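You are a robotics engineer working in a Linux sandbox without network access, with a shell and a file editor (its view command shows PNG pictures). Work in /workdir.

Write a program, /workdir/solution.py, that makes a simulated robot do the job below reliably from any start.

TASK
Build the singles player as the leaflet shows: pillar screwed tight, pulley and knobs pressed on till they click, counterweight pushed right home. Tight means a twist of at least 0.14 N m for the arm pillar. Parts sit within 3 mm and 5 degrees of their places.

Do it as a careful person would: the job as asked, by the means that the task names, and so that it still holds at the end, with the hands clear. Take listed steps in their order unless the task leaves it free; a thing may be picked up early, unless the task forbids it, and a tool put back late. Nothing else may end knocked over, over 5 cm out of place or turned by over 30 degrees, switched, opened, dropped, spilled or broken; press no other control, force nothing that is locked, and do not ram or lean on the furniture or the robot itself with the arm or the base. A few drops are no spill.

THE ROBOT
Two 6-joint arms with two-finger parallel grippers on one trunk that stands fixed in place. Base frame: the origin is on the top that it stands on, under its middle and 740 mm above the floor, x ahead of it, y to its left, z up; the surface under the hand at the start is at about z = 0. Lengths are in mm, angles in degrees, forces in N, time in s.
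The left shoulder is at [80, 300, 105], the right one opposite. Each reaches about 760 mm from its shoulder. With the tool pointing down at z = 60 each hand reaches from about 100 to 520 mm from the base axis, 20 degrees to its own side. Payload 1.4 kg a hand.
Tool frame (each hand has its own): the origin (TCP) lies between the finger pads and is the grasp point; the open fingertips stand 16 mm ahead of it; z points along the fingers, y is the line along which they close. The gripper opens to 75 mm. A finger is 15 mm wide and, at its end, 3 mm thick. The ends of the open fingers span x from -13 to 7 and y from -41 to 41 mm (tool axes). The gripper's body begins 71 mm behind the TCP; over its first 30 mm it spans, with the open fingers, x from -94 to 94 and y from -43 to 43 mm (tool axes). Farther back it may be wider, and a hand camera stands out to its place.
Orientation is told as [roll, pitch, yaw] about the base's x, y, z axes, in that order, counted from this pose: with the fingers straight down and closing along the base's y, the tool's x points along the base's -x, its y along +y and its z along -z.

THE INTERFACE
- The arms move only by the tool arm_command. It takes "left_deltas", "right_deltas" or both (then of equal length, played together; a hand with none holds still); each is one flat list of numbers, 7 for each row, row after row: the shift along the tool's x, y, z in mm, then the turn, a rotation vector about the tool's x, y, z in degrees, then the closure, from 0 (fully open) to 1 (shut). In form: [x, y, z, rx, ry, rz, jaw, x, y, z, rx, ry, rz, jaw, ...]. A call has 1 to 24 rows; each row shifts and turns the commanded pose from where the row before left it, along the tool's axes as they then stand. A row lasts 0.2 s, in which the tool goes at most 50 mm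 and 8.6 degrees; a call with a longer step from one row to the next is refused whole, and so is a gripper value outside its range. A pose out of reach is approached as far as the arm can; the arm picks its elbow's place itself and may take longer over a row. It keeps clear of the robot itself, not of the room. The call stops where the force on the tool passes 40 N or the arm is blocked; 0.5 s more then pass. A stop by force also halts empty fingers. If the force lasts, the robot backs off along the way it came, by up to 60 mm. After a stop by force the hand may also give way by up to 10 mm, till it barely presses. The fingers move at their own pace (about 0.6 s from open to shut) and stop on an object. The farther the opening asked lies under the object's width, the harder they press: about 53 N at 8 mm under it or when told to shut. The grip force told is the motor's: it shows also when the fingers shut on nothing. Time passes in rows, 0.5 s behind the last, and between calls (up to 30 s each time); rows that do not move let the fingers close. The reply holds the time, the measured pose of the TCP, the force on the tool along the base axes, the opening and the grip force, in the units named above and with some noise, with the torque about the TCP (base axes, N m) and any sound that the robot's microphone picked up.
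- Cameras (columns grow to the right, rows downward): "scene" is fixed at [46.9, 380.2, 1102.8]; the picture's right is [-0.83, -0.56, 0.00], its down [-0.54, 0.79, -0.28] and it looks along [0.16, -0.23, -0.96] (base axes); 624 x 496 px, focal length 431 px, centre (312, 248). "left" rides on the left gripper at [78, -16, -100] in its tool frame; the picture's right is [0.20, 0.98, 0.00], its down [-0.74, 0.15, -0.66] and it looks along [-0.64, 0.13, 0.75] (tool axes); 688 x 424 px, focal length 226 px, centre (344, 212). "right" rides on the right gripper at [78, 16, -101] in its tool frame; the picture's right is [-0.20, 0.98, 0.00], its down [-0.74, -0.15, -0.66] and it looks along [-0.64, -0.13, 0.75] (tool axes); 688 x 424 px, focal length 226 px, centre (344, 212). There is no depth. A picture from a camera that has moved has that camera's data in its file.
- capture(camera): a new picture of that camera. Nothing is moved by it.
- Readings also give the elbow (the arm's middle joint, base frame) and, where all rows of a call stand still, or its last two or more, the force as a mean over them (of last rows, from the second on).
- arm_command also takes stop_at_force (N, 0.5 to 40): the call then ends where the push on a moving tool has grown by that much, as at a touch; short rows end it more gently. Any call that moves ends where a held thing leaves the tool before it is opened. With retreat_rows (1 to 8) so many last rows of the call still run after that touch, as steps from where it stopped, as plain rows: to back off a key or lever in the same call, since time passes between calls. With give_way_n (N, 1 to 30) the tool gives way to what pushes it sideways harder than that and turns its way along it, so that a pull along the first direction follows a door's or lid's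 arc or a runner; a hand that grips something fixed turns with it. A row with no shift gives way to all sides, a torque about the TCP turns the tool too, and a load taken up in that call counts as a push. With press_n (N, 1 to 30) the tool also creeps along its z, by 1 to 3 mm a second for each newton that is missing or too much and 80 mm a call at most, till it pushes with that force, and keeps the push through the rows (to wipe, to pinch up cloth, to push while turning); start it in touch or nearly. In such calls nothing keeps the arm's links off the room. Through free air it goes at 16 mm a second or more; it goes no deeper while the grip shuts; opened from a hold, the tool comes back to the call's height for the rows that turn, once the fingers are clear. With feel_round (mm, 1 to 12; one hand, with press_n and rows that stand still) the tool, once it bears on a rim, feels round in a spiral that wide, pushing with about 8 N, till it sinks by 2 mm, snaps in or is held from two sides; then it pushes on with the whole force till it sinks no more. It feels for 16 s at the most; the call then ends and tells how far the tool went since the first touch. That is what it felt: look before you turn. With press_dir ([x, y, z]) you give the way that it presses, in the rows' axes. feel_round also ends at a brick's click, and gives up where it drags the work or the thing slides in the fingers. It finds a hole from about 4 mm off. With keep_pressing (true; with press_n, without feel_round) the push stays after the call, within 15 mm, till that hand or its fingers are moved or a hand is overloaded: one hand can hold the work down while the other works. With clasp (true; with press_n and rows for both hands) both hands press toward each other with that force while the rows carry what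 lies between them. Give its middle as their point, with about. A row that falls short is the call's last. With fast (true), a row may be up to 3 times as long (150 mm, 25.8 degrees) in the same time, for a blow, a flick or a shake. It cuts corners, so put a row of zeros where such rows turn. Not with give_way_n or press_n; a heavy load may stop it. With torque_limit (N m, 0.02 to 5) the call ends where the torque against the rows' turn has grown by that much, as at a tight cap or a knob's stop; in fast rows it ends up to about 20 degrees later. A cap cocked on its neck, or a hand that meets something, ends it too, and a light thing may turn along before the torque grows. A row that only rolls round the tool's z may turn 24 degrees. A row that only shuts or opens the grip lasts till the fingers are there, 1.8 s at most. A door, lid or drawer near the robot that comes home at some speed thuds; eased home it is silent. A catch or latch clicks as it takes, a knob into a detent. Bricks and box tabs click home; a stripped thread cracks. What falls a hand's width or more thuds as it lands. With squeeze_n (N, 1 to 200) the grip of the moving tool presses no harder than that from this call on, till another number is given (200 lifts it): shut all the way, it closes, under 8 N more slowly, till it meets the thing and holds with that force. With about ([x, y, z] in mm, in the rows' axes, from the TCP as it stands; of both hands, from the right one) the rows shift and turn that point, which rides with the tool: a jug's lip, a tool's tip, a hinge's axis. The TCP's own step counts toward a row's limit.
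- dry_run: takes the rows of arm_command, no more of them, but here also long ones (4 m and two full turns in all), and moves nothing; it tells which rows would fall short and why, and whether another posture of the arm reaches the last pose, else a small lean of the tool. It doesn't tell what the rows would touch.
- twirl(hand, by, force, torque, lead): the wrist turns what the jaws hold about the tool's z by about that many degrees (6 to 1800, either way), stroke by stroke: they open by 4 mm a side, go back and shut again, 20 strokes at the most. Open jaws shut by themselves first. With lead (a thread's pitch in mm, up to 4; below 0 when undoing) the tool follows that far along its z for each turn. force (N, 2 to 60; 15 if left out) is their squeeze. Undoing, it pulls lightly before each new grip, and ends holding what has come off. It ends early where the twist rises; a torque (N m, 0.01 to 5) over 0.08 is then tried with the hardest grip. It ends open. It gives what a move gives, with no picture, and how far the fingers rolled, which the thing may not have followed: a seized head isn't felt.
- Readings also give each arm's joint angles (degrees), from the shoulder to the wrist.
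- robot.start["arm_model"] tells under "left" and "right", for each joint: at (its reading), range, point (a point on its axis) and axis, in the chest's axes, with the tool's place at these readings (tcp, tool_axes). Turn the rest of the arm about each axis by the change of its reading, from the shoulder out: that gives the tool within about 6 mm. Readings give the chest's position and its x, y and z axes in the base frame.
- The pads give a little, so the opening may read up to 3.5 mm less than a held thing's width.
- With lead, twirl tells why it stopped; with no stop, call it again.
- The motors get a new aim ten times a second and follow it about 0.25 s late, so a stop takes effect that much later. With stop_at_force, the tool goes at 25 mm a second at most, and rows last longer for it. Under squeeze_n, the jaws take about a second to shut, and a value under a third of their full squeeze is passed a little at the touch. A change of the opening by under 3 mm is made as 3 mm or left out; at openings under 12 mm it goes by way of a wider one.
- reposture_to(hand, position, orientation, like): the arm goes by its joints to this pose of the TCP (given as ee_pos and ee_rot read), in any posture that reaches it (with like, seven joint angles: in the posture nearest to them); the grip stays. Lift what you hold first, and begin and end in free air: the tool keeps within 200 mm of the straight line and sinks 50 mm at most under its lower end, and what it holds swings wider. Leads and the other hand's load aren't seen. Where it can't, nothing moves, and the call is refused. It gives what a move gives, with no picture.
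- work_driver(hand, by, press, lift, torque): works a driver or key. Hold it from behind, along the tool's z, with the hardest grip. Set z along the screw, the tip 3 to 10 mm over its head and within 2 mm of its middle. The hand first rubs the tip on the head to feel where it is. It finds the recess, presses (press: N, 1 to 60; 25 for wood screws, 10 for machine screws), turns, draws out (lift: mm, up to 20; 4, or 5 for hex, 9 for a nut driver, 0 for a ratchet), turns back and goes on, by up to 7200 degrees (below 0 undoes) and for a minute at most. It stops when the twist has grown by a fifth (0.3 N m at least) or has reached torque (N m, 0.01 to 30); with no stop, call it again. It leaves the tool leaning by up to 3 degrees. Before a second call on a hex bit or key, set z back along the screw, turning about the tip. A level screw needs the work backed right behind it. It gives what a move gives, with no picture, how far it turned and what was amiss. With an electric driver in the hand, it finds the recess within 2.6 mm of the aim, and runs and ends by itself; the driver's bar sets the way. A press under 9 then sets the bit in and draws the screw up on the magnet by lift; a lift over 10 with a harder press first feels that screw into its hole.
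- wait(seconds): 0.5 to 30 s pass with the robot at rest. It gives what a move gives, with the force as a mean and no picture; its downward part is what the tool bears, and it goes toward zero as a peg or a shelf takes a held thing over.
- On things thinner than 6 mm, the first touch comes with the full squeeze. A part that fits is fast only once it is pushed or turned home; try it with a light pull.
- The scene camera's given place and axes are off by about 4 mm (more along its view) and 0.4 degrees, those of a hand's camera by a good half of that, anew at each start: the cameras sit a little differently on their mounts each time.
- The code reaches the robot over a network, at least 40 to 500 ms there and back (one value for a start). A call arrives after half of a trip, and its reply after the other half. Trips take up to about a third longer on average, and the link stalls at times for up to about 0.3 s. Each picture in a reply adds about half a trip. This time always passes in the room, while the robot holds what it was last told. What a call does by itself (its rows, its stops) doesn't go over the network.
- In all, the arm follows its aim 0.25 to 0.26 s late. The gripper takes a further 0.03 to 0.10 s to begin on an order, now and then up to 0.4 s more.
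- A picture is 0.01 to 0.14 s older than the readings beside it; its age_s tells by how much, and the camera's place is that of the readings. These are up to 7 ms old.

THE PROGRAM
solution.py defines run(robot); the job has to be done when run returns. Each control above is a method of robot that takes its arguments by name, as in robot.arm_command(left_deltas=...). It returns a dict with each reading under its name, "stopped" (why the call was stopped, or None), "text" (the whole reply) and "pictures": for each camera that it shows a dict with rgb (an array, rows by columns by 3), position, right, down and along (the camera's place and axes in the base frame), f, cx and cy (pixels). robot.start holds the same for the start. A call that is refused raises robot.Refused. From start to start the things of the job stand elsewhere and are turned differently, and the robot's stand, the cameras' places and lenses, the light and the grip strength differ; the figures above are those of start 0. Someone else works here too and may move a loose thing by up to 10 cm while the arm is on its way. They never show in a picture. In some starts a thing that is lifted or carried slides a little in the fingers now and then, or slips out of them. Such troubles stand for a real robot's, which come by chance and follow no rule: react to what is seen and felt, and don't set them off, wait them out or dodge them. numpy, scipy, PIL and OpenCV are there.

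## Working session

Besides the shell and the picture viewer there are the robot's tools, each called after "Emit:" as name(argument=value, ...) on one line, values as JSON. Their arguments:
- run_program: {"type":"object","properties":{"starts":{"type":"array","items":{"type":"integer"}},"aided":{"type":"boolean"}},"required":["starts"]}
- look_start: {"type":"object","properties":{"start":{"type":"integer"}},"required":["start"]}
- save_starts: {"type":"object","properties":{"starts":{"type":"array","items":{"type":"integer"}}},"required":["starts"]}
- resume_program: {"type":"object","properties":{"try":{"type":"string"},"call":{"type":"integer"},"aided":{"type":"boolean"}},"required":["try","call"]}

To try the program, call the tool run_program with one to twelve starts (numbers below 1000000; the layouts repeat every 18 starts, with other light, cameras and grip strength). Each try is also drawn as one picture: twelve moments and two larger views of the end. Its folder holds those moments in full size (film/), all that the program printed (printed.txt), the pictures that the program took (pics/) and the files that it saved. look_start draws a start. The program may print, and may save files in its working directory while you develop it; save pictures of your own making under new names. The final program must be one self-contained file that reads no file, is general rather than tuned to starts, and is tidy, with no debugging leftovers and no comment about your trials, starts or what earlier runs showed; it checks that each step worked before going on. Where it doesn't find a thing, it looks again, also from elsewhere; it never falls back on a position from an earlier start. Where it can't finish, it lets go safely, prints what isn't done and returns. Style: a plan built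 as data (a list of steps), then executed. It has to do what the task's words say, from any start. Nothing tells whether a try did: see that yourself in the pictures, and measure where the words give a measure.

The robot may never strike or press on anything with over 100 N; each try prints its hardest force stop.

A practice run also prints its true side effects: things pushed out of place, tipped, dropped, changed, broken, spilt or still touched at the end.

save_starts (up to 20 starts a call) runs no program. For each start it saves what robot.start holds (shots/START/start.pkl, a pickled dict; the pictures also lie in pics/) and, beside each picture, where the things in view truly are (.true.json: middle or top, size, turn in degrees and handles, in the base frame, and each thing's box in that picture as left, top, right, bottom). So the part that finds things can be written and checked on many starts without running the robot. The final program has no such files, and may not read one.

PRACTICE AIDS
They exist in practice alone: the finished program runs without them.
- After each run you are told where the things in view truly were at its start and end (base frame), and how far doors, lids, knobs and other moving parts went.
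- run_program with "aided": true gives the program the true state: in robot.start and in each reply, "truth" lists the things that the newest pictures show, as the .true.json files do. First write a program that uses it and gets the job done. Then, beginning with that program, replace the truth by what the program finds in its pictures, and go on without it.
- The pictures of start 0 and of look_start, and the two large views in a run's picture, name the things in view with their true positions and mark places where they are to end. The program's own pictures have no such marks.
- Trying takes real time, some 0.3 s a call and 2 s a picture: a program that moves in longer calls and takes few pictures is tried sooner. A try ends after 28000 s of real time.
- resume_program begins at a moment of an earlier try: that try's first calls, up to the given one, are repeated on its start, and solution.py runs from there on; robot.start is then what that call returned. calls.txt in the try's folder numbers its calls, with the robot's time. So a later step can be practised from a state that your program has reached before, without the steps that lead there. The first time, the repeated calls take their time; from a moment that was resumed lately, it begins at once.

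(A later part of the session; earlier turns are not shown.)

```bash
cd /workdir && cat src/h_job.py
```

```text
# ---------------------------------------------------------------- taking parts and fitting them

THREAD = 1080.      # how far the pillar turns till it is down


def lined_up(part, X, goal):
    """Of all the poses in which the part would look as at `goal`, the one nearest to X."""
    if part.two_faced and X[:3, 2] @ goal[:3, 2] < 0:
        goal = goal @ shift(z=2 * part.solids[0].middle[2]) @ rx(180)
    M = inv(goal) @ X
    yaw = heading((M[0, 0] + M[1, 1], M[1, 0] - M[0, 1]))
    return goal @ rz(np.round(yaw * part.folds / 360) * 360 / part.folds if part.folds else yaw)


def offset(part, X, goal):
    """How the part at X is shifted and turned from the goal, along the goal's axes."""
    return untwist(inv(goal) @ lined_up(part, goal, X))


class Builder(Finder):
    def __init__(self, robot):
        super().__init__(robot)
        self.taken = None       # the hold on the part in hand, as it was when the fingers shut
        self.held = None        # that hold as last seen
        self.fast = False       # whether the present step's part is known to be tight, or to go no further
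        self.last_at = None     # where that part was last
        self.shunned = []       # poses of the tool at which something went wrong

    @property
    def clicked(self):
        return self.sounds[-1:] in (['snap'], ['click'])

    @property
    def swung(self):
        """Whether the part in hand has turned in the fingers by more than the hand can safely make up for."""
        return norm(untwist(inv(self.taken.grip) @ self.held.grip)[3:]) > 25

    # Looking closely

    def inspect(self, view, part, screens=()):
        """Measures how the part sits in the fingers; it takes plain evidence to believe that it has slid or swung."""
        T = self.held.arm.tool(view.q)

        def refit(X, spread, about=T, rounds=COARSE, swell=.005):
            return fit([view], part.solids, X, spread, about, rounds, screens, swell)

        def better(old, new, by):
            return new if new.support * min(1, 1.1 * new.count / max(old.count, 1)) > old.support + by else old

        was = T @ inv(self.held.grip)
        seen = refit(was, (2, 1, 2, .1, .1, .1), T, COARSE if self.held is self.taken else COARSE[4:], .022)
        if part is TONE_ARM:        # the fingers hold its round pivot, so they don't set its turn
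            for yaw in (0, -7, 7):
                seen = better(seen, refit(was @ rz(yaw), (1.5, 1.5, 1.5, 1, 1, 4), was), .01)
            was = seen.pose
        seen = better(seen, refit(was, (8, 1.5, 8, .1, .1, .1)), .05)
        pivot = shift(*part.middle(inv(self.taken.grip)))
        starts = [seen.pose] + [T @ shift(z=slide) @ pivot @ ry(swing) @ inv(self.taken.grip @ pivot)
                                for slide in (0, 7) for swing in range(-60, 61, 20) if seen.support < .52]
        seen = better(seen, max((refit(X, (6, 1.5, 6, 2, 8, 2)) for X in starts), key=SUPPORT), .1)
        if seen.support < .25:
            raise Trouble(f'the {part.name} is not to be seen in the fingers')
        self.held = replace(self.held, grip=inv(seen.pose) @ T)
        return seen

    def sight_seat(self, view, step, screens):
        """The step's seat as this picture tells it. What has play is no guide to it, unless it bears the seat."""
        model, screens = list(PLINTH), list(screens)
        for done in self.built:
            solids = done.part.solids
            steady = len(solids) - done.part.swinging * ((done.part, step.part) != (TONE_ARM, WEIGHT))
            model += placed(solids[:steady], done.seat)
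            screens += [solid.grown(2) for solid in placed(solids[steady:], self.plinth @ done.seat)]
        about = self.plinth @ shift(*step.seat[:3, 3])
        seen = fit([view], model, self.plinth, (5, 5, 4, 1, 1, 1.5), about, screens=screens)
        if seen.support < .52:
            seen = max(seen, *(fit([view], model, shift(*way * 9) @ self.plinth, (6, 6, 4, 1, 1, 4), about, screens=screens)
                               for way in circle(1, 0, 6)), key=SUPPORT)
        if seen.support < .42:
            raise Adrift('the plinth is not where it was')
        if norm(move(seen.pose @ inv(self.plinth), about[:3, 3])[:2] - about[:2, 3]) > 3.5:
            self.plinth = levelled(seen.pose, PLINTH_TOP)
        return seen.pose @ step.seat

    def sight_both(self, step):
        """Sees the part in hand and its seat in one picture. Gives the tool's pose that would seat it, and the seat."""
        arm, part = self.held.arm, step.part
        view = self.look(arm)
        self.inspect(view, part, placed(PLINTH, self.plinth) + self.assembly())
        seat = self.sight_seat(view, step, placed(self.load(part), arm.tool()))
        return self.aim_for(part, seat), seat

    def check(self, step, arm):
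        """Looks at the part on its post or in its socket. Gives its pose and its seat's."""
        part, view = step.part, self.look(arm)
        seat = self.sight_seat(view, step, placed(part.solids, self.loose[part]))
        screens = placed(PLINTH[:1] + placed(self.assembly(), inv(self.plinth)), seat @ inv(step.seat))
        finds = []
        for short in np.arange(0, step.travel, 4):
            seen = fit([view], part.solids, seat @ shift(z=short), (.8, .8, 4, 1, 1, 3), seat @ shift(z=short),
                       screens=screens, swell=.01)
            possible = offset(part, seen.pose, seat)[2] > -5
            finds.append(Find(self.rated([view], part, seen, screens) * possible, seen.pose, seen.support))
        merit, X, _ = max(finds, key=MERIT)
        if merit < .42:
            raise Astray(f'the {part.name} is not in its place')
        self.loose[part] = self.plinth @ step.seat @ inv(seat) @ X
        return X, seat

    # Taking and putting

    def load(self, part):
        return placed(part.solids, inv(self.held.grip))

    def aim_for(self, part, X):
        """The tool's pose that brings the held part to X, or to a pose as good."""
        arm, grip = self.held.arm, self.held.grip
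        return lined_up(part, arm.tool() @ inv(grip), X) @ grip

    def proud(self, part):
        """How far the fingertips reach below the held part: it is let go that far above its seat."""
        T = self.held.arm.tool()
        return np.clip(part.lowest(T @ inv(self.held.grip)) - move(T, FINGER)[:, 2].min() + 1, 0, 4)

    def reach(self, arm, T, load=()):
        q = arm.solve(T, .5)
        if q is None:
            raise Trouble(f'the {arm.name} arm cannot reach there')
        self.park(self.other(arm))
        self.travel(arm, q, load)

    def hover(self, hold, height=HOVER):
        """Brings the open hand over a hold."""
        hold.arm.jaw = hold.opening
        self.reach(hold.arm, shift(z=height) @ hold.tool)

    def descend(self, arm, goal):
        """Lowers the open fingers round a part."""
        arm.glide(shift(z=12) @ goal, 12)
        arm.glide(goal, 5)
        if arm.tool()[2, 3] - goal[2, 3] > 4:
            raise Trouble('the fingers have come down on something')
        arm.settle(goal, 1.3)

    def withdraw(self, arm, height=HOVER):
        """Lifts the hand straight up, as far as it can; at the end of its reach it draws in as it rises."""
        paths = (arm.straight(shift(z=height * share) @ arm.tool(), step=12) for share in (1, .7, .4))
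        return arm.drive(next(filter(None, paths), None) or joint_path(arm, [arm.q, raised(arm, arm.q, height)], 12, 3))

    def grasp(self, part, hold):
        arm = hold.arm
        self.descend(arm, hold.tool)
        miss = untwist(inv(hold.tool) @ arm.tool())
        arm.grip(0, squeeze_n=200)
        if not -5 < arm.width - hold.width < 2.5:
            raise Trouble(f'the {part.name} is not rightly between the fingers')
        self.taken = self.held = replace(hold, grip=hold.grip @ shift(miss[0], 0, miss[2]))
        del self.loose[part]

    def side_views(self, part, hold):
        """A picture with the hand turned aside, if the part lies where one picture can't tell its height and slant."""
        arm, X = hold.arm, hold.pose
        for angle in () if self.lies_low(part, X) and self.off_edge(part, X, 3) else (50, -50):
            q = arm.solve(shift(z=HOVER + 15) @ hold.tool @ rz(angle))
            if q is not None and self.room(arm, q, self.obstacles(arm, parked=True), 10) >= 10:
                with suppress(Trouble):
                    self.reach(arm, arm.tool(q))
                    return [self.look(arm)]
        return []

    def pick(self, part, hold):
        """Takes the part up, unless a close look shows that it lies otherwise than was planned for."""
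        arm, views = hold.arm, self.side_views(part, hold)
        self.hover(hold)
        self.study([*views, self.look(arm)], part)
        change = offset(part, self.loose[part], hold.pose)
        if norm(change[:3]) > 9 or norm(change[3:]) > 11:
            return False
        self.grasp(part, replace(hold, pose=hold.pose @ twist(change)))
        if not self.withdraw(arm):
            raise Trouble(f'the {part.name} did not come up')
        self.inspect(self.look(arm), part)
        return True

    def let_go(self, part, X):
        """Opens the fingers and draws the hand back, leaving the part at X."""
        arm, width = self.held.arm, self.held.width
        self.loose[part], self.taken, self.held = X, None, None
        arm.grip(width + SLACK)
        self.withdraw(arm)

    def put_down(self, part, hold):
        arm = hold.arm
        self.reach(arm, shift(z=HOVER) @ hold.tool, self.load(part))
        self.inspect(self.look(arm), part)
        goal = self.aim_for(part, hold.pose)
        if self.swung or not arm.straight(shift(z=6) @ goal) or arm.solve(goal) is None:
            goal = hold.tool
        arm.glide(shift(z=6) @ goal, 12)
        arm.settle(shift(z=6) @ goal, 1.5)
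        arm.push(goal, -UP, 3, 3)
        arm.ease()
        X = arm.tool() @ inv(self.held.grip)
        self.let_go(part, self.laid(part, untilted(squared(part, X) if X[2, 2] < .7 else X), part.middle(X)))
        self.study([self.look(arm)], part)

    # Fitting

    def offer(self, step, aside):
        """Brings the part to just short of where it first touches. Gives the tool's goal and the way to it."""
        arm = self.held.arm
        goal, seat = self.sight_both(step)
        if self.swung:
            raise Trouble(f'the {step.part.name} has swung in the fingers')
        way, aside = -seat[:3, 2], shift(*seat[:3, :2] @ aside)
        arm.glide(shift(*-way * (step.travel + 8.5)) @ aside @ goal, 6)
        arm.creep(aside @ goal, way, step.travel + 4.5)
        return aside @ self.sight_both(step)[0], way

    def enter(self, step, goal, way):
        """Lets the part find its post or socket under a light push. Gives how far it stays short of its seat."""
        arm = self.held.arm
        free = arm.creep(goal, way, step.travel - 2.5)
        if step.how == 'squeeze':       # turning the hand now would shake the weight off the tube's end
            if free:
                arm.creep(goal, way, step.stiff + 1.5)
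            arm.push(shift(*(goal - arm.tool())[:3, 3] - way * (step.stiff - 3)) @ arm.tool(), way, 3.5)
            arm.ease()
            return (self.sight_both(step)[0] - arm.tool())[:3, 3] @ way
        short = arm.push(goal, way, 4) if free else step.travel
        if short > (step.travel + step.stiff) / 2:
            arm.ease()
            arm.send([arm.aim] * 3, press_n=8, press_dir=(way @ arm.tool()[:3, :3]).tolist(), feel_round=9)
            arm.recentre()
            short = arm.push(goal, way, 4)
        return short

    def press(self, step, goal, way):
        """Pushes the part home. Gives how far it stays short."""
        return 0. if self.clicked else self.held.arm.push(goal, way, step.force, 9 if step.how == 'click' else 2)

    def insert(self, step):
        """Sets the part in hand, which is near its seat, on its post or into its socket and lets it go."""
        arm, part = self.held.arm, step.part
        for aside in ((0, 0), (0, 0), (0, 1.5), (0, -1.5), (1.5, 0), (-1.5, 0)):
            goal, way = self.offer(step, aside)
            short = self.enter(step, goal, way)
            entered = short < (step.travel + step.stiff + self.proud(part)) / 2 and arm.off_line(goal, way) < 7
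            if entered and (step.how in ('press', 'click') or step.how == 'slip' and short > 1.5):
                short = self.press(step, goal, way)
                entered = short < (4 + self.proud(part) if step.how == 'slip' else step.travel - 4)
            arm.ease()
            if entered and arm.off_line(goal, way) < 9:
                return self.let_go(part, self.plinth @ step.seat @ shift(z=max(short, 0)))
            arm.glide(shift(*-way * (step.travel + 8 - short)) @ arm.tool(), 4, 0 * way)
        raise Trouble(f'the {part.name} does not go on')

    def reseat(self, step):
        """Takes hold of a part that is not quite in its seat, and pushes it home or sets it on anew."""
        part, hold = step.part, self.seating(step)
        self.hover(hold, step.travel + STANDOFF)
        X, seat = self.check(step, hold.arm)
        self.grasp(part, replace(hold, pose=lined_up(part, hold.pose, X)))
        _, _, short, _, _, yaw = offset(part, X, seat)
        askew = part is TONE_ARM and abs(yaw) > 2.5       # its tube lies on the rest or beside it
        if not askew:
            short = self.press(step, self.aim_for(part, seat), -seat[:3, 2])
            hold.arm.ease()
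        self.fast = short < 1 and not askew
        if askew or step.how == 'slip' and short > 2 + self.proud(part) or step.how == 'click' and not self.clicked:
            self.withdraw(hold.arm, step.travel + 8 - max(short, 0))
            return self.insert(step)
        self.let_go(part, self.plinth @ step.seat @ shift(z=max(short, 0)))

    def stroke(self, hold, seat, span, squeeze, torque, pace):
        """Grips the pillar and turns it by the span, or till the twist rises by that torque. Gives how far it got."""
        arm = hold.arm
        arc = [arm.solve(seat @ rz(-angle) @ hold.grip, .3) for angle in np.linspace(0, span, int(span / pace) + 1)]
        if any(q is None for q in arc):
            raise Trouble(f'the {arm.name} arm cannot turn there')
        arm.settle(seat @ hold.grip, 1.5)
        arm.grip(0, squeeze_n=squeeze)
        if abs(arm.width - hold.width + 1) > 4:
            raise Trouble('the pillar is not between the fingers')
        stopped = not arm.drive(arc[1:], arm.strain_for(-3 * UP, arm.q), torque_limit=torque)
        back = np.argmin(norm(np.array(arc) - arm.q))
        arm.ease()
        arm.grip(hold.width + 8, squeeze_n=200)
        arm.drive(arc[back::-1][::int(8 / pace)] + arc[:1])
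        return back * span / (len(arc) - 1), stopped

    def screw(self, step):
        """Runs the pillar down with a light grip, tightens it with a firm one, and tries whether it is tight."""
        stroke = Planner(self, step).strokes()
        hold, span, turned, self.fast = stroke[0], 10 * (len(stroke) - 1), 0, False
        self.hover(hold, 24)
        seat = shift(z=3) @ self.check(step, hold.arm)[1]
        self.descend(hold.arm, seat @ hold.grip)
        while not self.fast and turned < 2 * THREAD:
            angle, stopped = self.stroke(hold, seat, span, 15, .1, 8)
            turned += max(angle, 30)
            if stopped or turned > THREAD + 60:
                turned += self.stroke(hold, seat, min(span, 45), 200, .3, 2.5)[0]
                angle, stopped = self.stroke(hold, seat, min(span, 25), 200, .17, 2.5)
                self.fast = stopped and angle < 15
        hold.arm.grip(hold.width + SLACK)
        self.withdraw(hold.arm)

    def squeeze(self, step):
        """Pushes the weight home between the fingers, the other one bearing on the tone arm's pivot."""
        part = step.part
        planned = np.clip(offset(part, self.loose[part], self.plinth @ step.seat)[2], 0, step.travel - 2)
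        hold = Planner(self, step, self.shunned).pinch(planned)
        arm = hold.arm
        self.hover(hold, 30)
        X, seat = self.check(step, arm)
        short, home = offset(part, X, seat)[2], PIVOT_TO_WEIGHT + WEIGHT_LENGTH

        def astride(gap):
            return seat @ shift(z=(gap + planned) / 2) @ hold.grip

        self.descend(arm, astride(short))
        for gap in np.linspace(short, 0, 5)[1:]:
            arm.jaw = home + gap - 2
            arm.glide(astride(gap), 3, np.zeros(3))
        arm.grip(0, squeeze_n=45)
        self.fast = abs(arm.width - home + 1.5) < 2.5
        arm.grip(home + SLACK, squeeze_n=200)
        self.withdraw(arm)

    # The course of a step

    def seating(self, step):
        planner = Planner(self, step, self.shunned)
        return planner.match(planner.seatings())[0]

    def on_post(self, step, X):
        miss = offset(step.part, X, self.plinth @ step.seat)
        return norm(miss[:2]) < 5 and -4 < miss[2] < step.travel + 1 and norm(miss[3:5]) < 8

    def bring(self, step):
        """Carries the part to its seat, or to where it can be taken in a way that suits the seat."""
        part = step.part
        take, put, final = Planner(self, step, self.shunned).next_carry(self.loose[part])
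        if not self.pick(part, take):
            return
        self.fast = False
        if final:
            self.reach(put.arm, put.pose @ shift(z=step.travel + STANDOFF) @ put.grip, self.load(part))
            self.insert(step)
        else:
            self.put_down(part, put)

    def finish(self, step):
        """Checks the part in its seat and does what it still needs. Tells whether it needed nothing."""
        part, place = step.part, step.part.middle(self.plinth @ step.seat)
        arm = min(self.arms, key=lambda arm: norm(arm.tool()[:3, 3] - place))
        if norm(arm.tool()[:3, 3] - place) > 110:
            hold = self.seating(step)
            arm = hold.arm
            self.hover(hold, max(HOVER, step.travel + STANDOFF))
        miss = offset(part, *self.check(step, arm))
        fast = self.clicked if step.how == 'click' else self.fast
        if abs(miss[5]) < 3.5 and (miss[2] < 3 if fast else miss[2] < 2 and step.how in ('slip', 'press')):
            return True
        {'screw': self.screw, 'squeeze': self.squeeze}.get(step.how, self.reseat)(step)
        return False

    def recover(self, step, trouble):
        """Gets the hands free again after trouble; a part that is still held goes back to where it was."""
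        part = step.part
        arm = max(self.arms, key=lambda arm: abs(arm.q - PARKED).max())
        if not isinstance(trouble, Astray):
            self.shunned.append(arm.tool())
        doubtful = len(self.shunned) > 1 and part in self.loose and not self.on_post(step, self.loose[part])
        if isinstance(trouble, Astray) or doubtful:
            self.loose.pop(part, None)
        if self.held and abs(arm.width - self.held.width) > 7:
            self.last_at, self.taken, self.held = arm.tool()[:3, 3], None, None
            if norm(self.last_at - (self.plinth @ step.seat)[:3, 3]) < 70:
                self.loose[part] = self.plinth @ step.seat
        if not self.held:
            arm.grip(max(arm.width + SLACK * SNUG, arm.jaw), squeeze_n=200)
        if arm.tool()[2, 3] < 140 and not self.withdraw(arm) and arm.stopped:
            raise Trouble(f'the {arm.name} arm was stopped as it drew back')
        if isinstance(trouble, Adrift):
            self.refind_plinth()
        if self.held:
            self.put_down(part, Planner(self, step).way_out(self.taken))

    def advance(self, step):
        """Does the next thing that the step needs. Tells whether the step is done."""
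        part = step.part
        if part not in self.loose:
            self.seek([part], self.last_at)
        if part not in self.loose:
            self.loose = {}
            self.seek([other for other in PARTS if all(other is not done.part for done in self.built)])
        if part not in self.loose:
            raise Astray(f'the {part.name} is nowhere to be seen')
        self.last_at = part.middle(self.loose[part])
        if self.on_post(step, self.loose[part]):
            return self.finish(step)
        self.bring(step)
        return False

    def carry_out(self, step):
        """Works at a step till it is done; it gives up after too much trouble, or the same trouble too often."""
        troubles, pending, self.fast, self.shunned, self.last_at = [], None, False, [], None
        self.sounds.clear()
        for _ in range(24):
            try:
                if pending:
                    self.recover(step, pending)
                    if troubles.count(str(pending)) > 3:
                        break
                pending = None
                if self.advance(step):
                    del self.loose[step.part]
                    self.built.append(step)
                    return
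            except Trouble as trouble:
                troubles, pending = [*troubles, str(trouble)], trouble
        raise Trouble(troubles[-1] if troubles else f'the {step.part.name} does not seat')

    def prepare(self):
        self.get_bearings()
        self.calibrate()
        self.seek(PARTS, known=self.views)

    def clear_hands(self):
        """Sets down what may still be held, and draws both arms back."""
        if self.held:
            arm = self.held.arm
            with suppress(Trouble):
                arm.push(shift(z=-arm.tool()[2, 3]) @ arm.tool(), -UP, 3)
            arm.grip(self.held.opening)
            self.withdraw(arm)
        for arm in self.arms:
            with suppress(Trouble):
                self.park(arm)


def run(robot):
    builder = Builder(robot)
    try:
        builder.prepare()
        for step in PLAN:
            builder.carry_out(step)
    except (Trouble, robot.Refused) as trouble:
        left = ', '.join(step.part.name for step in PLAN if step not in builder.built)
        print(f'Stopped, as {trouble}. Not fitted: {left}.')
    if builder.leaflet is not None:
        builder.clear_hands()
```

Emit:
run_program(starts=[112,114,120,108,113,115,116,117,119,122,130,129], aided=true)

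```text
start 112: the program ran to its end; ended at 1616 s after 1136 calls; force stops 0; side effects: none; picture: runs/026_start112/film.png
truly, at the start (base frame, mm): walnut plinth middle [369.0, 141.0, 51.0], turned -84.0 degrees; brass bearing middle [99.0, 168.0, 5.0], turned 172.0 degrees; platter hub middle [148.0, 386.0, 10.0], turned 161.0 degrees; idler wheel middle [189.0, -157.0, 13.0], turned -165.0 degrees; spoked platter middle [439.0, 520.0, 13.0], turned 73.0 degrees; singles adapter middle [125.0, 28.0, 7.0], turned 151.0 degrees; arm rest middle [450.0, -185.0, 32.0], turned -90.0 degrees; tone arm middle [358.0, -39.0, 19.0], turned -90.0 degrees; counterweight middle [355.0, -115.0, 23.0], turned -90.0 degrees; motor pulley middle [271.0, 532.0, 16.0], turned -161.0 degrees; arm pillar middle [489.0, -135.0, 21.0], turned 57.0 degrees; speed knob middle [373.0, -235.0, 17.0], turned 126.0 degrees; volume knob middle [323.0, -162.0, 17.0], turned -177.0 degrees; blue work mat middle [355.0, 160.0, 7.0], turned -90.0 degrees; singles player leaflet middle [637.0, 169.0, 133.0], turned -91.0 degrees
truly, at the end (base frame, mm): walnut plinth middle [370.0, 142.0, 51.0], turned -84.0 degrees; platter hub middle [371.0, 180.0, 66.0], turned -119.0 degrees; idler wheel middle [399.0, 214.0, 55.0], turned -143.0 degrees; spoked platter middle [372.0, 179.0, 71.0], turned 6.0 degrees; singles adapter middle [371.0, 180.0, 83.0], turned -133.0 degrees; arm rest middle [349.0, 39.0, 70.0], turned -84.0 degrees; tone arm middle [382.0, 38.0, 89.0], turned -85.0 degrees; counterweight middle [463.0, 51.0, 90.0], turned -85.0 degrees; arm pillar middle [438.0, 48.0, 75.0], turned 9.0 degrees; speed knob middle [371.0, 329.0, 18.0], turned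 21.0 degrees; volume knob middle [291.0, 88.0, 56.0], turned -157.0 degrees; blue work mat middle [356.0, 160.0, 7.0], turned -90.0 degrees
T 386 adapter the singles adapter is not rightly between the fingers
T 436 adapter the singles adapter is not where it was
T 971 knob the speed knob is not in its place
T 1119 knob the speed knob does not go on
FAILED speed knob 
calls 1136 pictures 145 wall 3832 cpu 112 sim 1615.5

start 114: the program ran to its end; ended at 1055 s after 725 calls; force stops 0; side effects: none; picture: runs/026_start114/film.png
truly, at the start (base frame, mm): walnut plinth middle [358.0, 32.0, 51.0], turned 2.0 degrees; brass bearing middle [139.0, 102.0, 5.0], turned -173.0 degrees; platter hub middle [135.0, 222.0, 10.0], turned -28.0 degrees; idler wheel middle [167.0, 30.0, 9.0], turned -127.0 degrees; spoked platter middle [387.0, 353.0, 13.0], turned 4.0 degrees; singles adapter middle [197.0, -277.0, 14.0], turned 40.0 degrees; arm rest middle [450.0, -335.0, 32.0], turned -90.0 degrees; tone arm middle [358.0, -189.0, 19.0], turned -90.0 degrees; counterweight middle [355.0, -265.0, 23.0], turned -90.0 degrees; motor pulley middle [225.0, 279.0, 16.0], turned -112.0 degrees; arm pillar middle [443.0, -240.0, 21.0], turned 109.0 degrees; speed knob middle [331.0, -379.0, 17.0], turned -132.0 degrees; volume knob middle [315.0, -335.0, 17.0], turned -90.0 degrees; blue work mat middle [355.0, 10.0, 7.0], turned -90.0 degrees; singles player leaflet middle [629.0, -11.0, 133.0], turned -91.0 degrees
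truly, at the end (base frame, mm): walnut plinth middle [358.0, 33.0, 51.0], turned 2.0 degrees; platter hub middle [320.0, 36.0, 66.0], turned 33.0 degrees; idler wheel middle [289.0, 66.0, 55.0], turned -94.0 degrees; spoked platter middle [321.0, 36.0, 71.0], turned -88.0 degrees; singles adapter middle [320.0, 36.0, 83.0], turned 10.0 degrees; arm rest middle [459.0, 4.0, 70.0], turned 2.0 degrees; tone arm middle [463.0, 37.0, 89.0], turned 2.0 degrees; counterweight middle [355.0, -265.0, 23.0], turned -90.0 degrees; arm pillar middle [456.0, 94.0, 75.0], turned 2.0 degrees; speed knob middle [250.0, -57.0, 56.0], turned -71.0 degrees; volume knob middle [406.0, -50.0, 56.0], turned -42.0 degrees
T 594 counterweight the counterweight is not rightly between the fingers
T 602 counterweight the counterweight is not rightly between the fingers
T 624 counterweight the counterweight is not rightly between the fingers
T 648 counterweight the counterweight is not rightly between the fingers
FAILED counterweight the counterweight is not rightly between the fingers
calls 725 pictures 111 wall 2090 cpu 88 sim 1055.0

start 120: the program ran to its end; ended at 1384 s after 978 calls; force stops 0; side effects: none; picture: runs/026_start120/film.png
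truly, at the start (base frame, mm): walnut plinth middle [340.0, 160.0, 51.0], turned -90.0 degrees; brass bearing middle [212.0, 358.0, 13.0], turned 37.0 degrees; platter hub middle [214.0, 434.0, 18.0], turned 106.0 degrees; idler wheel middle [136.0, -60.0, 9.0], turned 37.0 degrees; spoked platter middle [423.0, 462.0, 13.0], turned 87.0 degrees; arm rest middle [450.0, -185.0, 32.0], turned -90.0 degrees; tone arm middle [491.0, 103.0, 19.0], turned 179.0 degrees; counterweight middle [355.0, -115.0, 23.0], turned -90.0 degrees; motor pulley middle [267.0, 529.0, 16.0], turned -126.0 degrees; arm pillar middle [429.0, -66.0, 21.0], turned -131.0 degrees; speed knob middle [392.0, -223.0, 17.0], turned 83.0 degrees; volume knob middle [329.0, -240.0, 17.0], turned 126.0 degrees; blue work mat middle [355.0, 160.0, 7.0], turned -90.0 degrees; singles player leaflet middle [636.0, 189.0, 133.0], turned -92.0 degrees
truly, at the end (base frame, mm): walnut plinth middle [340.0, 160.0, 51.0], turned -90.0 degrees; platter hub middle [345.0, 198.0, 66.0], turned 46.0 degrees; idler wheel middle [376.0, 229.0, 55.0], turned 127.0 degrees; spoked platter middle [344.0, 199.0, 71.0], turned 90.0 degrees; arm rest middle [308.0, 62.0, 71.0], turned -90.0 degrees; tone arm middle [341.0, 58.0, 89.0], turned -92.0 degrees; counterweight middle [423.0, 59.0, 90.0], turned -92.0 degrees; arm pillar middle [398.0, 60.0, 75.0], turned -160.0 degrees; speed knob middle [254.0, 272.0, 56.0], turned -175.0 degrees; volume knob middle [256.0, 115.0, 56.0], turned 170.0 degrees; blue work mat middle [355.0, 160.0, 7.0], turned -90.0 degrees
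T 337 adapter no hand can take the singles adapter to its seat
T 393 adapter no hand can take the singles adapter to its seat
T 450 adapter no hand can take the singles adapter to its seat
T 516 adapter no hand can take the singles adapter to its seat
FAILED singles adapter no hand can take the singles adapter to its seat
calls 978 pictures 113 wall 2372 cpu 140 sim 1383.5

start 108: the program ran to its end; ended at 1086 s after 683 calls; force stops 0; side effects: none; picture: runs/026_start108/film.png
truly, at the start (base frame, mm): walnut plinth middle [340.0, 160.0, 51.0], turned -90.0 degrees; brass bearing middle [196.0, 175.0, 11.0], turned 63.0 degrees; platter hub middle [140.0, 534.0, 10.0], turned -26.0 degrees; idler wheel middle [207.0, -134.0, 17.0], turned 159.0 degrees; spoked platter middle [418.0, 526.0, 13.0], turned 24.0 degrees; singles adapter middle [146.0, 47.0, 7.0], turned -59.0 degrees; arm rest middle [450.0, -185.0, 32.0], turned -90.0 degrees; tone arm middle [358.0, -39.0, 19.0], turned -90.0 degrees; counterweight middle [355.0, -115.0, 23.0], turned -90.0 degrees; arm pillar middle [492.0, -108.0, 21.0], turned 32.0 degrees; speed knob middle [337.0, -229.0, 17.0], turned -25.0 degrees; volume knob middle [287.0, -237.0, 17.0], turned 62.0 degrees; blue work mat middle [355.0, 160.0, 7.0], turned -90.0 degrees; singles player leaflet middle [644.0, 170.0, 133.0], turned -90.0 degrees
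truly, at the end (base frame, mm): walnut plinth middle [341.0, 160.0, 51.0], turned -90.0 degrees; platter hub middle [345.0, 198.0, 66.0], turned -99.0 degrees; idler wheel middle [377.0, 229.0, 55.0], turned -97.0 degrees; spoked platter middle [345.0, 198.0, 71.0], turned 0.0 degrees; singles adapter middle [346.0, 199.0, 83.0], turned -14.0 degrees; arm rest middle [309.0, 61.0, 70.0], turned -90.0 degrees; tone arm middle [342.0, 55.0, 89.0], turned -90.0 degrees; counterweight middle [424.0, 60.0, 90.0], turned -89.0 degrees; arm pillar middle [399.0, 60.0, 75.0], turned -71.0 degrees; speed knob middle [255.0, 272.0, 56.0], turned -27.0 degrees; volume knob middle [257.0, 115.0, 56.0], turned 107.0 degrees; blue work mat middle [355.0, 160.0, 7.0], turned -90.0 degrees
calls 683 pictures 106 wall 2204 cpu 59 sim 1086.4

start 113: the program ran to its end; ended at 937 s after 662 calls; force stops 0; side effects: none; picture: runs/026_start113/film.png
truly, at the start (base frame, mm): walnut plinth middle [314.0, -37.0, 51.0], turned -78.0 degrees; brass bearing middle [258.0, 185.0, 13.0], turned -105.0 degrees; platter hub middle [90.0, 64.0, 10.0], turned -160.0 degrees; idler wheel middle [252.0, -335.0, 17.0], turned -138.0 degrees; spoked platter middle [396.0, 292.0, 13.0], turned 88.0 degrees; singles adapter middle [216.0, -268.0, 15.0], turned -84.0 degrees; arm rest middle [450.0, -385.0, 32.0], turned -90.0 degrees; tone arm middle [358.0, -240.0, 19.0], turned -90.0 degrees; counterweight middle [355.0, -315.0, 23.0], turned -90.0 degrees; motor pulley middle [242.0, 232.0, 16.0], turned -60.0 degrees; arm pillar middle [466.0, -346.0, 21.0], turned 165.0 degrees; speed knob middle [368.0, -429.0, 17.0], turned 135.0 degrees; volume knob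 middle [315.0, -385.0, 17.0], turned -90.0 degrees; blue work mat middle [355.0, -40.0, 7.0], turned -90.0 degrees; singles player leaflet middle [637.0, 0.0, 133.0], turned -89.0 degrees
truly, at the end (base frame, mm): walnut plinth middle [314.0, -37.0, 51.0], turned -78.0 degrees; platter hub middle [311.0, 1.0, 66.0], turned -147.0 degrees; idler wheel middle [335.0, 38.0, 55.0], turned -36.0 degrees; spoked platter middle [311.0, 2.0, 71.0], turned 12.0 degrees; singles adapter middle [311.0, 1.0, 83.0], turned 2.0 degrees; arm rest middle [303.0, -142.0, 70.0], turned -78.0 degrees; tone arm middle [336.0, -139.0, 89.0], turned -78.0 degrees; counterweight middle [416.0, -118.0, 90.0], turned -78.0 degrees; arm pillar middle [391.0, -123.0, 75.0], turned -75.0 degrees; speed knob middle [207.0, 55.0, 56.0], turned -123.0 degrees; volume knob middle [241.0, -98.0, 56.0], turned -34.0 degrees
calls 662 pictures 102 wall 1785 cpu 67 sim 937.2

start 115: the program ran to its end; ended at 1071 s after 656 calls; force stops 0; side effects: none; picture: runs/026_start115/film.png
truly, at the start (base frame, mm): walnut plinth middle [340.0, -40.0, 51.0], turned -90.0 degrees; brass bearing middle [136.0, 135.0, 5.0], turned -17.0 degrees; platter hub middle [255.0, 320.0, 18.0], turned -99.0 degrees; idler wheel middle [193.0, -49.0, 14.0], turned 100.0 degrees; spoked platter middle [424.0, 305.0, 13.0], turned -132.0 degrees; singles adapter middle [185.0, -142.0, 11.0], turned 154.0 degrees; arm rest middle [450.0, -385.0, 32.0], turned -90.0 degrees; tone arm middle [358.0, -239.0, 19.0], turned -90.0 degrees; counterweight middle [355.0, -315.0, 23.0], turned -90.0 degrees; motor pulley middle [32.0, 132.0, 8.0], turned 15.0 degrees; arm pillar middle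 [496.0, -266.0, 21.0], turned -162.0 degrees; speed knob middle [354.0, -381.0, 17.0], turned -90.0 degrees; volume knob middle [315.0, -385.0, 17.0], turned -90.0 degrees; blue work mat middle [355.0, -40.0, 7.0], turned -90.0 degrees; singles player leaflet middle [626.0, -91.0, 133.0], turned -90.0 degrees
truly, at the end (base frame, mm): walnut plinth middle [341.0, -41.0, 51.0], turned -90.0 degrees; platter hub middle [345.0, -2.0, 66.0], turned 178.0 degrees; idler wheel middle [376.0, 28.0, 55.0], turned 174.0 degrees; spoked platter middle [345.0, -2.0, 71.0], turned 90.0 degrees; singles adapter middle [346.0, -3.0, 83.0], turned 109.0 degrees; arm rest middle [308.0, -140.0, 70.0], turned -90.0 degrees; tone arm middle [341.0, -145.0, 89.0], turned -90.0 degrees; counterweight middle [423.0, -141.0, 90.0], turned -90.0 degrees; motor pulley middle [395.0, 46.0, 56.0], turned 0.0 degrees; arm pillar middle [398.0, -141.0, 75.0], turned -105.0 degrees; speed knob middle [255.0, 72.0, 56.0], turned -15.0 degrees; volume knob middle [256.0, -85.0, 56.0], turned -30.0 degrees
T 301 adapter the fingers have come down on something
calls 656 pictures 102 wall 2157 cpu 76 sim 1070.6

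start 116: the program ran to its end; ended at 1113 s after 655 calls; force stops 0; side effects: none; picture: runs/026_start116/film.png
truly, at the start (base frame, mm): walnut plinth middle [308.0, -224.0, 51.0], turned 84.0 degrees; brass bearing middle [98.0, 98.0, 5.0], turned 152.0 degrees; platter hub middle [68.0, -115.0, 10.0], turned -80.0 degrees; idler wheel middle [250.0, -585.0, 17.0], turned -90.0 degrees; spoked platter middle [437.0, 101.0, 13.0], turned -170.0 degrees; singles adapter middle [211.0, -520.0, 15.0], turned 134.0 degrees; arm rest middle [450.0, -585.0, 32.0], turned -90.0 degrees; tone arm middle [474.0, -290.0, 19.0], turned -174.0 degrees; counterweight middle [355.0, -515.0, 23.0], turned -90.0 degrees; motor pulley middle [211.0, 89.0, 16.0], turned 117.0 degrees; arm pillar middle [483.0, -540.0, 21.0], turned 70.0 degrees; speed knob middle [332.0, -561.0, 17.0], turned 176.0 degrees; volume knob middle [248.0, -634.0, 17.0], turned -179.0 degrees; blue work mat middle [355.0, -240.0, 7.0], turned -90.0 degrees
truly, at the end (base frame, mm): walnut plinth middle [308.0, -224.0, 51.0], turned 84.0 degrees; brass bearing middle [300.0, -261.0, 51.0], turned 72.0 degrees; platter hub middle [300.0, -261.0, 66.0], turned -147.0 degrees; idler wheel middle [265.0, -289.0, 55.0], turned -7.0 degrees; spoked platter middle [301.0, -261.0, 71.0], turned 174.0 degrees; singles adapter middle [300.0, -261.0, 83.0], turned -156.0 degrees; arm rest middle [351.0, -128.0, 70.0], turned -96.0 degrees; tone arm middle [318.0, -120.0, 89.0], turned 84.0 degrees; counterweight middle [236.0, -116.0, 90.0], turned 84.0 degrees; motor pulley middle [246.0, -305.0, 56.0], turned 11.0 degrees; arm pillar middle [261.0, -119.0, 75.0], turned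 178.0 degrees; speed knob middle [383.0, -344.0, 56.0], turned -146.0 degrees; volume knob middle [397.0, -188.0, 56.0], turned -96.0 degrees; blue work mat middle [355.0, -240.0, 7.0], turned -90.0 degrees
T 193 pulley the motor pulley is not where it was
T 517 counterweight the counterweight is not rightly between the fingers
calls 655 pictures 108 wall 2176 cpu 84 sim 1113.1

start 117: the program ran to its end; ended at 981 s after 661 calls; force stops 0; side effects: none; picture: runs/026_start117/film.png
truly, at the start (base frame, mm): walnut plinth middle [340.0, 60.0, 51.0], turned -90.0 degrees; brass bearing middle [217.0, 247.0, 13.0], turned -176.0 degrees; platter hub middle [255.0, 328.0, 18.0], turned -90.0 degrees; idler wheel middle [111.0, -39.0, 9.0], turned -125.0 degrees; spoked platter middle [471.0, 402.0, 13.0], turned 73.0 degrees; singles adapter middle [185.0, 57.0, 11.0], turned 42.0 degrees; arm rest middle [450.0, -285.0, 32.0], turned -90.0 degrees; tone arm middle [404.0, -150.0, 19.0], turned 93.0 degrees; counterweight middle [355.0, -215.0, 23.0], turned -90.0 degrees; motor pulley middle [188.0, 414.0, 8.0], turned -9.0 degrees; arm pillar middle [470.0, -240.0, 21.0], turned 102.0 degrees; speed knob middle [429.0, -339.0, 17.0], turned 0.0 degrees; volume knob middle [294.0, -285.0, 17.0], turned -94.0 degrees; blue work mat middle [355.0, 60.0, 7.0], turned -90.0 degrees; singles player leaflet middle [626.0, 56.0, 133.0], turned -90.0 degrees
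truly, at the end (base frame, mm): walnut plinth middle [340.0, 60.0, 51.0], turned -90.0 degrees; platter hub middle [345.0, 98.0, 66.0], turned -120.0 degrees; idler wheel middle [376.0, 129.0, 55.0], turned -35.0 degrees; spoked platter middle [344.0, 98.0, 71.0], turned 90.0 degrees; singles adapter middle [345.0, 98.0, 83.0], turned 21.0 degrees; arm rest middle [308.0, -40.0, 70.0], turned -90.0 degrees; tone arm middle [341.0, -44.0, 89.0], turned -90.0 degrees; counterweight middle [423.0, -40.0, 90.0], turned -90.0 degrees; motor pulley middle [394.0, 147.0, 56.0], turned -53.0 degrees; arm pillar middle [398.0, -40.0, 75.0], turned -83.0 degrees; speed knob middle [254.0, 172.0, 56.0], turned 61.0 degrees; volume knob middle [256.0, 15.0, 56.0], turned -34.0 degrees
calls 661 pictures 109 wall 1962 cpu 67 sim 981.4

start 119: the program ran to its end; ended at 1087 s after 778 calls; force stops 0; side effects: none; picture: runs/026_start119/film.png
truly, at the start (base frame, mm): walnut plinth middle [344.0, -262.0, 51.0], turned 169.0 degrees; brass bearing middle [68.0, -163.0, 5.0], turned 46.0 degrees; platter hub middle [260.0, 70.0, 18.0], turned -91.0 degrees; idler wheel middle [92.0, -507.0, 9.0], turned 12.0 degrees; spoked platter middle [424.0, 109.0, 13.0], turned 100.0 degrees; singles adapter middle [246.0, -558.0, 15.0], turned 66.0 degrees; arm rest middle [452.0, -570.0, 32.0], turned -90.0 degrees; tone arm middle [361.0, -424.0, 19.0], turned -90.0 degrees; counterweight middle [358.0, -499.0, 23.0], turned -90.0 degrees; motor pulley middle [210.0, 79.0, 16.0], turned 103.0 degrees; arm pillar middle [420.0, -485.0, 21.0], turned -73.0 degrees; speed knob middle [395.0, -623.0, 17.0], turned 48.0 degrees; volume knob middle [317.0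, -569.0, 17.0], turned -90.0 degrees; blue work mat middle [360.0, -224.0, 7.0], turned -90.0 degrees
truly, at the end (base frame, mm): walnut plinth middle [345.0, -262.0, 51.0], turned 169.0 degrees; platter hub middle [382.0, -274.0, 66.0], turned -148.0 degrees; idler wheel middle [406.0, -310.0, 55.0], turned 60.0 degrees; spoked platter middle [382.0, -274.0, 71.0], turned 80.0 degrees; singles adapter middle [381.0, -274.0, 83.0], turned 115.0 degrees; tone arm middle [242.0, -243.0, 89.0], turned 169.0 degrees; counterweight middle [231.0, -325.0, 90.0], turned 169.0 degrees; motor pulley middle [420.0, -331.0, 56.0], turned 33.0 degrees; speed knob middle [471.0, -198.0, 56.0], turned 113.0 degrees; volume knob middle [316.0, -171.0, 56.0], turned -26.0 degrees; blue work mat middle [360.0, -224.0, 7.0], turned -90.0 degrees
T 286 platter the right arm was stopped on its way
calls 778 pictures 114 wall 2140 cpu 66 sim 1087.2

start 122: the program ran to its end; ended at 947 s after 619 calls; force stops 0; side effects: none; picture: runs/026_start122/film.png
truly, at the start (base frame, mm): walnut plinth middle [372.0, 258.0, 51.0], turned -169.0 degrees; brass bearing middle [192.0, 426.0, 10.0], turned -20.0 degrees; platter hub middle [235.0, 559.0, 18.0], turned 52.0 degrees; idler wheel middle [216.0, -102.0, 17.0], turned 156.0 degrees; spoked platter middle [409.0, 607.0, 13.0], turned 64.0 degrees; singles adapter middle [151.0, -14.0, 7.0], turned -118.0 degrees; arm rest middle [450.0, -85.0, 32.0], turned -90.0 degrees; tone arm middle [358.0, 61.0, 19.0], turned -90.0 degrees; counterweight middle [355.0, -15.0, 23.0], turned -90.0 degrees; motor pulley middle [64.0, 516.0, 8.0], turned -17.0 degrees; arm pillar middle [419.0, 3.0, 21.0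], turned -43.0 degrees; speed knob middle [387.0, -100.0, 17.0], turned 12.0 degrees; volume knob middle [310.0, -116.0, 17.0], turned 82.0 degrees; blue work mat middle [355.0, 260.0, 7.0], turned -90.0 degrees; singles player leaflet middle [635.0, 260.0, 133.0], turned -90.0 degrees
truly, at the end (base frame, mm): walnut plinth middle [372.0, 258.0, 51.0], turned -170.0 degrees; platter hub middle [410.0, 260.0, 66.0], turned -14.0 degrees; idler wheel middle [446.0, 235.0, 55.0], turned -164.0 degrees; spoked platter middle [410.0, 261.0, 71.0], turned 11.0 degrees; singles adapter middle [411.0, 259.0, 83.0], turned -41.0 degrees; arm rest middle [450.0, -85.0, 32.0], turned -90.0 degrees; tone arm middle [358.0, 60.0, 19.0], turned -90.0 degrees; counterweight middle [355.0, -15.0, 23.0], turned -90.0 degrees; motor pulley middle [468.0, 220.0, 56.0], turned -81.0 degrees; arm pillar middle [284.0, 182.0, 75.0], turned -127.0 degrees; speed knob middle [467.0, 363.0, 56.0], turned 67.0 degrees; volume knob middle [313.0, 332.0, 56.0], turned 156.0 degrees; blue work mat middle [355.0, 260.0, 7.0], turned -90.0 degrees
T 120 bearing the left arm was stopped
T 503 rest no hand can take the arm rest to its seat
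T 518 rest no hand can take the arm rest to its seat
T 533 rest no hand can take the arm rest to its seat
T 545 rest no hand can take the arm rest to its seat
FAILED arm rest no hand can take the arm rest to its seat
LEFT OUT tone arm
LEFT OUT counterweight
calls 619 pictures 101 wall 1911 cpu 91 sim 946.5

start 130: the program ran to its end; ended at 1252 s after 780 calls; force stops 0; side effects: none; picture: runs/026_start130/film.png
truly, at the start (base frame, mm): walnut plinth middle [369.0, 141.0, 51.0], turned -84.0 degrees; brass bearing middle [99.0, 168.0, 5.0], turned 172.0 degrees; platter hub middle [148.0, 386.0, 10.0], turned 161.0 degrees; idler wheel middle [189.0, -157.0, 13.0], turned -165.0 degrees; spoked platter middle [439.0, 520.0, 13.0], turned 73.0 degrees; singles adapter middle [125.0, 28.0, 7.0], turned 151.0 degrees; arm rest middle [450.0, -185.0, 32.0], turned -90.0 degrees; tone arm middle [358.0, -39.0, 19.0], turned -90.0 degrees; counterweight middle [355.0, -115.0, 23.0], turned -90.0 degrees; motor pulley middle [271.0, 532.0, 16.0], turned -161.0 degrees; arm pillar middle [489.0, -135.0, 21.0], turned 57.0 degrees; speed knob middle [373.0, -235.0, 17.0], turned 126.0 degrees; volume knob middle [323.0, -162.0, 17.0], turned -177.0 degrees; blue work mat middle [355.0, 160.0, 7.0], turned -90.0 degrees; singles player leaflet middle [637.0, 169.0, 133.0], turned -91.0 degrees
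truly, at the end (base frame, mm): walnut plinth middle [369.0, 141.0, 51.0], turned -84.0 degrees; platter hub middle [370.0, 180.0, 66.0], turned -119.0 degrees; spoked platter middle [369.0, 180.0, 71.0], turned 6.0 degrees; singles adapter middle [370.0, 179.0, 83.0], turned -158.0 degrees; arm rest middle [349.0, 39.0, 70.0], turned -83.0 degrees; tone arm middle [381.0, 37.0, 89.0], turned -84.0 degrees; counterweight middle [463.0, 51.0, 90.0], turned -84.0 degrees; arm pillar middle [438.0, 48.0, 75.0], turned -32.0 degrees; speed knob middle [272.0, 243.0, 56.0], turned 130.0 degrees; volume knob middle [291.0, 88.0, 56.0], turned -156.0 degrees; blue work mat middle [355.0, 160.0, 7.0], turned -90.0 degrees
T 320 adapter the singles adapter is not where it was
T 638 counterweight the fingers have come down on something
calls 780 pictures 112 wall 2503 cpu 80 sim 1252.1

start 129: the program ran to its end; ended at 2374 s after 1513 calls; force stops 0; side effects: none; picture: runs/026_start129/film.png
truly, at the start (base frame, mm): walnut plinth middle [277.0, 135.0, 51.0], turned 167.0 degrees; brass bearing middle [141.0, 356.0, 10.0], turned -169.0 degrees; platter hub middle [216.0, 367.0, 18.0], turned -124.0 degrees; idler wheel middle [220.0, -204.0, 17.0], turned 6.0 degrees; spoked platter middle [401.0, 446.0, 13.0], turned -70.0 degrees; singles adapter middle [162.0, -80.0, 15.0], turned 154.0 degrees; arm rest middle [400.0, -235.0, 32.0], turned -90.0 degrees; tone arm middle [308.0, -89.0, 19.0], turned -90.0 degrees; counterweight middle [305.0, -165.0, 23.0], turned -90.0 degrees; motor pulley middle [138.0, 464.0, 8.0], turned 88.0 degrees; arm pillar middle [447.0, -153.0, 21.0], turned 72.0 degrees; speed knob middle [424.0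, -271.0, 17.0], turned -89.0 degrees; volume knob middle [286.0, -288.0, 17.0], turned 103.0 degrees; blue work mat middle [305.0, 110.0, 7.0], turned -90.0 degrees; singles player leaflet middle [582.0, 97.0, 133.0], turned -89.0 degrees
truly, at the end (base frame, mm): walnut plinth middle [277.0, 136.0, 51.0], turned 167.0 degrees; brass bearing middle [141.0, 356.0, 10.0], turned -169.0 degrees; platter hub middle [313.0, 122.0, 56.0], turned 146.0 degrees; idler wheel middle [336.0, 84.0, 55.0], turned 128.0 degrees; spoked platter middle [312.0, 123.0, 64.0], turned -103.0 degrees; singles adapter middle [313.0, 122.0, 77.0], turned -176.0 degrees; arm rest middle [187.0, 190.0, 70.0], turned -13.0 degrees; tone arm middle [175.0, 159.0, 89.0], turned 167.0 degrees; counterweight middle [161.0, 78.0, 90.0], turned 167.0 degrees; arm pillar middle [166.0, 102.0, 75.0], turned -46.0 degrees; speed knob middle [424.0, -271.0, 17.0], turned -89.0 degrees; volume knob middle [253.0, 228.0, 56.0], turned 148.0 degrees; blue work mat middle [305.0, 110.0, 7.0], turned -90.0 degrees
T 118 bearing the fingers have come down on something
T 131 bearing the fingers have come down on something
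T 156 bearing the fingers have come down on something
T 180 bearing the fingers have come down on something
FAILED brass bearing the fingers have come down on something
T 277 pulley the plinth is not where it was
FAILED motor pulley the plinth is not where it was
T 597 platter the spoked platter is not in its place
T 646 platter the spoked platter is not in its place
T 698 platter the spoked platter is not in its place
T 752 platter the spoked platter is not in its place
FAILED spoked platter the spoked platter is not in its place
T 789 adapter the singles adapter is not in its place
T 806 adapter no hand can take the singles adapter to its seat
T 831 adapter the singles adapter is not where it was
T 863 adapter the singles adapter is not where it was
FAILED singles adapter 
LEFT OUT speed knob
calls 1513 pictures 261 wall 3518 cpu 226 sim 2373.8
```

```bash
cd /workdir && cp -r src dev/src_026 && cat dev/log.py | head -170; ls runs/026_start114 | head; ls runs/026_start114/pics | wc -l
```

```text
def _r(x, n=1): return np.round(np.asarray(x, float), n) + 0
def _true(c, part, extra=False):
    T = c.robot.truth; t = T.get(part.name)
    if not t or 'walnut plinth' not in T: return ''
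    p = T['walnut plinth']; P = shift(*p['centre'][:2], PLINTH_TOP) @ rz(p['yaw'])
    seat = P @ _SEATS[part.name]; D = dots_of(part.solids)
    rel = np.array(t['centre']) - move(seat, (D.min(0) + D.max(0)) / 2)
    return f" TRUE {t['centre'] if norm(rel) > 70 else 'rel' + str(_r(rel @ seat[:3, :3]))} yaw {t['yaw']} tilt {t['tilt']}" + (f" plinth {p['centre'][:2]} {p['yaw']}" if extra else '')
_SEATS = {s.part.name: s.seat for s in PLAN}
def _line(c, what, *a): say(f'[{c.robot.n} t{c.robot.last["t"]:.0f}] {what}', *a)
def _wrap(cls, name):
    def deco(after):
        f = getattr(cls, name)
        def g(self, *a, **k):
            r = f(self, *a, **k); after(self, r, *a, **k); return r
        setattr(cls, name, g)
    return deco
_M = []; _T = []
_fit = fit
_F = []
def fit(*a, **k):
    r = _fit(*a, **k); _F.append(r); del _F[:-12]; return r
@_wrap(Finder, 'rated')
def _(c, r, views, part, seen, screens): _M.append((r, seen.support))
_study0 = Finder.study
def _study(c, view, part):
    X = c.loose[part]; _M.clear()
    try: _study0(c, view, part)
    finally: _line(c, 'study', part.name.split()[-1], 'merit', _r(max(_M), 2), 'change', _r(offset(part, c.loose[part], X)) if part in c.loose else 'GONE', 'at', _r(part.middle(c.loose.get(part, X)), 0), round(angle_between(c.loose.get(part, X)[:3, 2], UP)), _true(c, part))
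Finder.study = _study
@_wrap(Finder, 'find')
def _(c, r, part, views, chart, hint=None): _line(c, 'find', part.name, len(views), _r(r.merit, 2), *([_r(part.middle(r.pose), 0), round(angle_between(r.pose[:3, 2], UP))] if r.merit else []), _true(c, part))
@_wrap(Builder, 'inspect')
def _(c, r, view, part, screens=()):
    T = c.held.arm.tool(view.q); _line(c, '  held', 'sup', _r(r.support, 2), r.count, 'slid', _r(untwist(inv(T) @ r.pose @ c.taken.grip)), _true(c, part) if screens else '')
_seat0 = Builder.sight_seat
def _seat(c, view, step, screens):
    P = c.plinth; _F.clear(); r = None
    try: r = _seat0(c, view, step, screens); return r
    finally: _line(c, '  seat', 'sup', _r([f.support for f in _F], 2), _r(untwist(inv(P @ step.seat) @ r)) if r is not None else 'GONE')
Builder.sight_seat = _seat
_check0 = Builder.check
def _check(c, step, arm):
    _M.clear(); r = None
    try: r = _check0(c, step, arm); return r
    finally: _line(c, 'check', step.part.name.split()[-1], 'merit', _r(max(_M or [0]), 2), _r(offset(step.part, *r)) if r else 'GONE', 'fast', c.fast, _true(c, step.part, True))
Builder.check = _check
@_wrap(Builder, 'grasp')
def _(c, r, part, hold): _line(c, 'grasp', hold.arm.name, 'lean', round(angle_between(-hold.tool[:3, 2], UP)), 'width', _r(hold.arm.width - hold.width), 'miss', _r(untwist(inv(hold.tool) @ hold.arm.tool())))
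@_wrap(Arm, 'push')
def _(a, r, goal, way, most, beyond=1.5): say(f'    [{a.robot.n}] push', most, 'short', _r(r), 'miss', _r(untwist(inv(goal) @ a.tool())), 'f', a.robot.last[a.name + '_force'], *a.sounds)
@_wrap(Arm, 'creep')
def _(a, r, goal, way, until):
    m = (a.tool() - goal)[:3, 3]; s = -m @ way; say(f'    [{a.robot.n}] creep', until, r, 'short', _r(s), 'lateral', _r((m + s * way) @ goal[:3, :3]), 'rot', _r(untwist(inv(goal) @ a.tool())[3:]))
@_wrap(Builder, 'enter')
def _(c, r, step, goal, way): _line(c, 'enter', _r(r), 'of', step.travel)
@_wrap(Builder, 'stroke')
def _(c, r, hold, seat, span, squeeze, torque, pace): _line(c, 'stroke', span, squeeze, torque, '->', r[0], r[1], *([c.look(hold.arm) and _true(c, PILLAR, True)] if LOOKS and squeeze > 50 else []))
@_wrap(Builder, 'squeeze')
def _(c, r, step): _line(c, 'squeezed', c.fast)
@_wrap(Arm, 'grip')
def _(a, r, width, **k):
    if k.get('squeeze_n') == 45: say('    width', a.width)
@_wrap(Planner, 'next_carry')
def _(p, r, X): _line(p.cell, 'plan', p.part.name, r[0].arm.name, 'final' if r[2] else 'to ' + str(_r(r[1].pose[:3, 3], 0)), 'cost', _r([r[0].cost, r[1].cost]), 'q', _r(r[0].arm.solve(r[0].tool), 0), _r(r[0].arm.solve(r[1].tool), 0))
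_recover0 = Builder.recover
def _recover(c, step, trouble):
    _line(c, 'TROUBLE', step.part.name, trouble); _T.append(1); 'purpose' not in str(trouble) and len(_T) < 14 and print('T', c.robot.n, step.part.name.split()[-1], trouble); _recover0(c, step, trouble)
    if c.robot.last['t'] - c.t0 > CAP: raise _Skip
class _Skip(Exception): pass
CAP = 420
Builder.recover = _recover
_carry0 = Builder.carry_out
def _carry(c, step):
    c.robot.checkpoint(c); c.t0 = c.robot.last['t']
    if step.part is WEIGHT and PLAN[8] not in c.built or step.part is TONE_ARM and not (PLAN[6] in c.built and PLAN[7] in c.built) or c.t0 > 2200: return print('LEFT OUT', step.part.name)
    try: _carry0(c, step)
    except (_Skip, Trouble) as e:
        print('FAILED', step.part.name, e); say('FAILED', step.part.name, e)
        if c.held: raise Trouble('held')
Builder.carry_out = _carry
_prepare0 = Builder.prepare
def _prepare(c):
    if RESUME:
        d = c.robot.restore(*RESUME, Builder); c.__dict__.update(d.__dict__); PLAN[:] = PLAN[len(c.built):]; return
    _prepare0(c); T = c.robot.truth
    if 'walnut plinth' in T:
        p = T['walnut plinth']; G = c.plinth @ inv(shift(*p['centre'][:2], PLINTH_TOP) @ rz(p['yaw']))
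        say('gauge', untwist(inv(c.plinth) @ G @ c.plinth), *[_r(a.errors) for a in c.arms])
    if STEPS: PLAN[:] = [PLAN[i] for i in STEPS]
Builder.prepare = _prepare
STEPS = RESUME = None
LOOKS = True
_run = run
def run(robot):
    spy = Spy(robot)
    try: _run(spy)
    finally:
        if not isinstance(robot, Replay): spy.save()
calls.txt
data.pkl
film
film.png
log.txt
pics
printed.txt
solution.py
228
```

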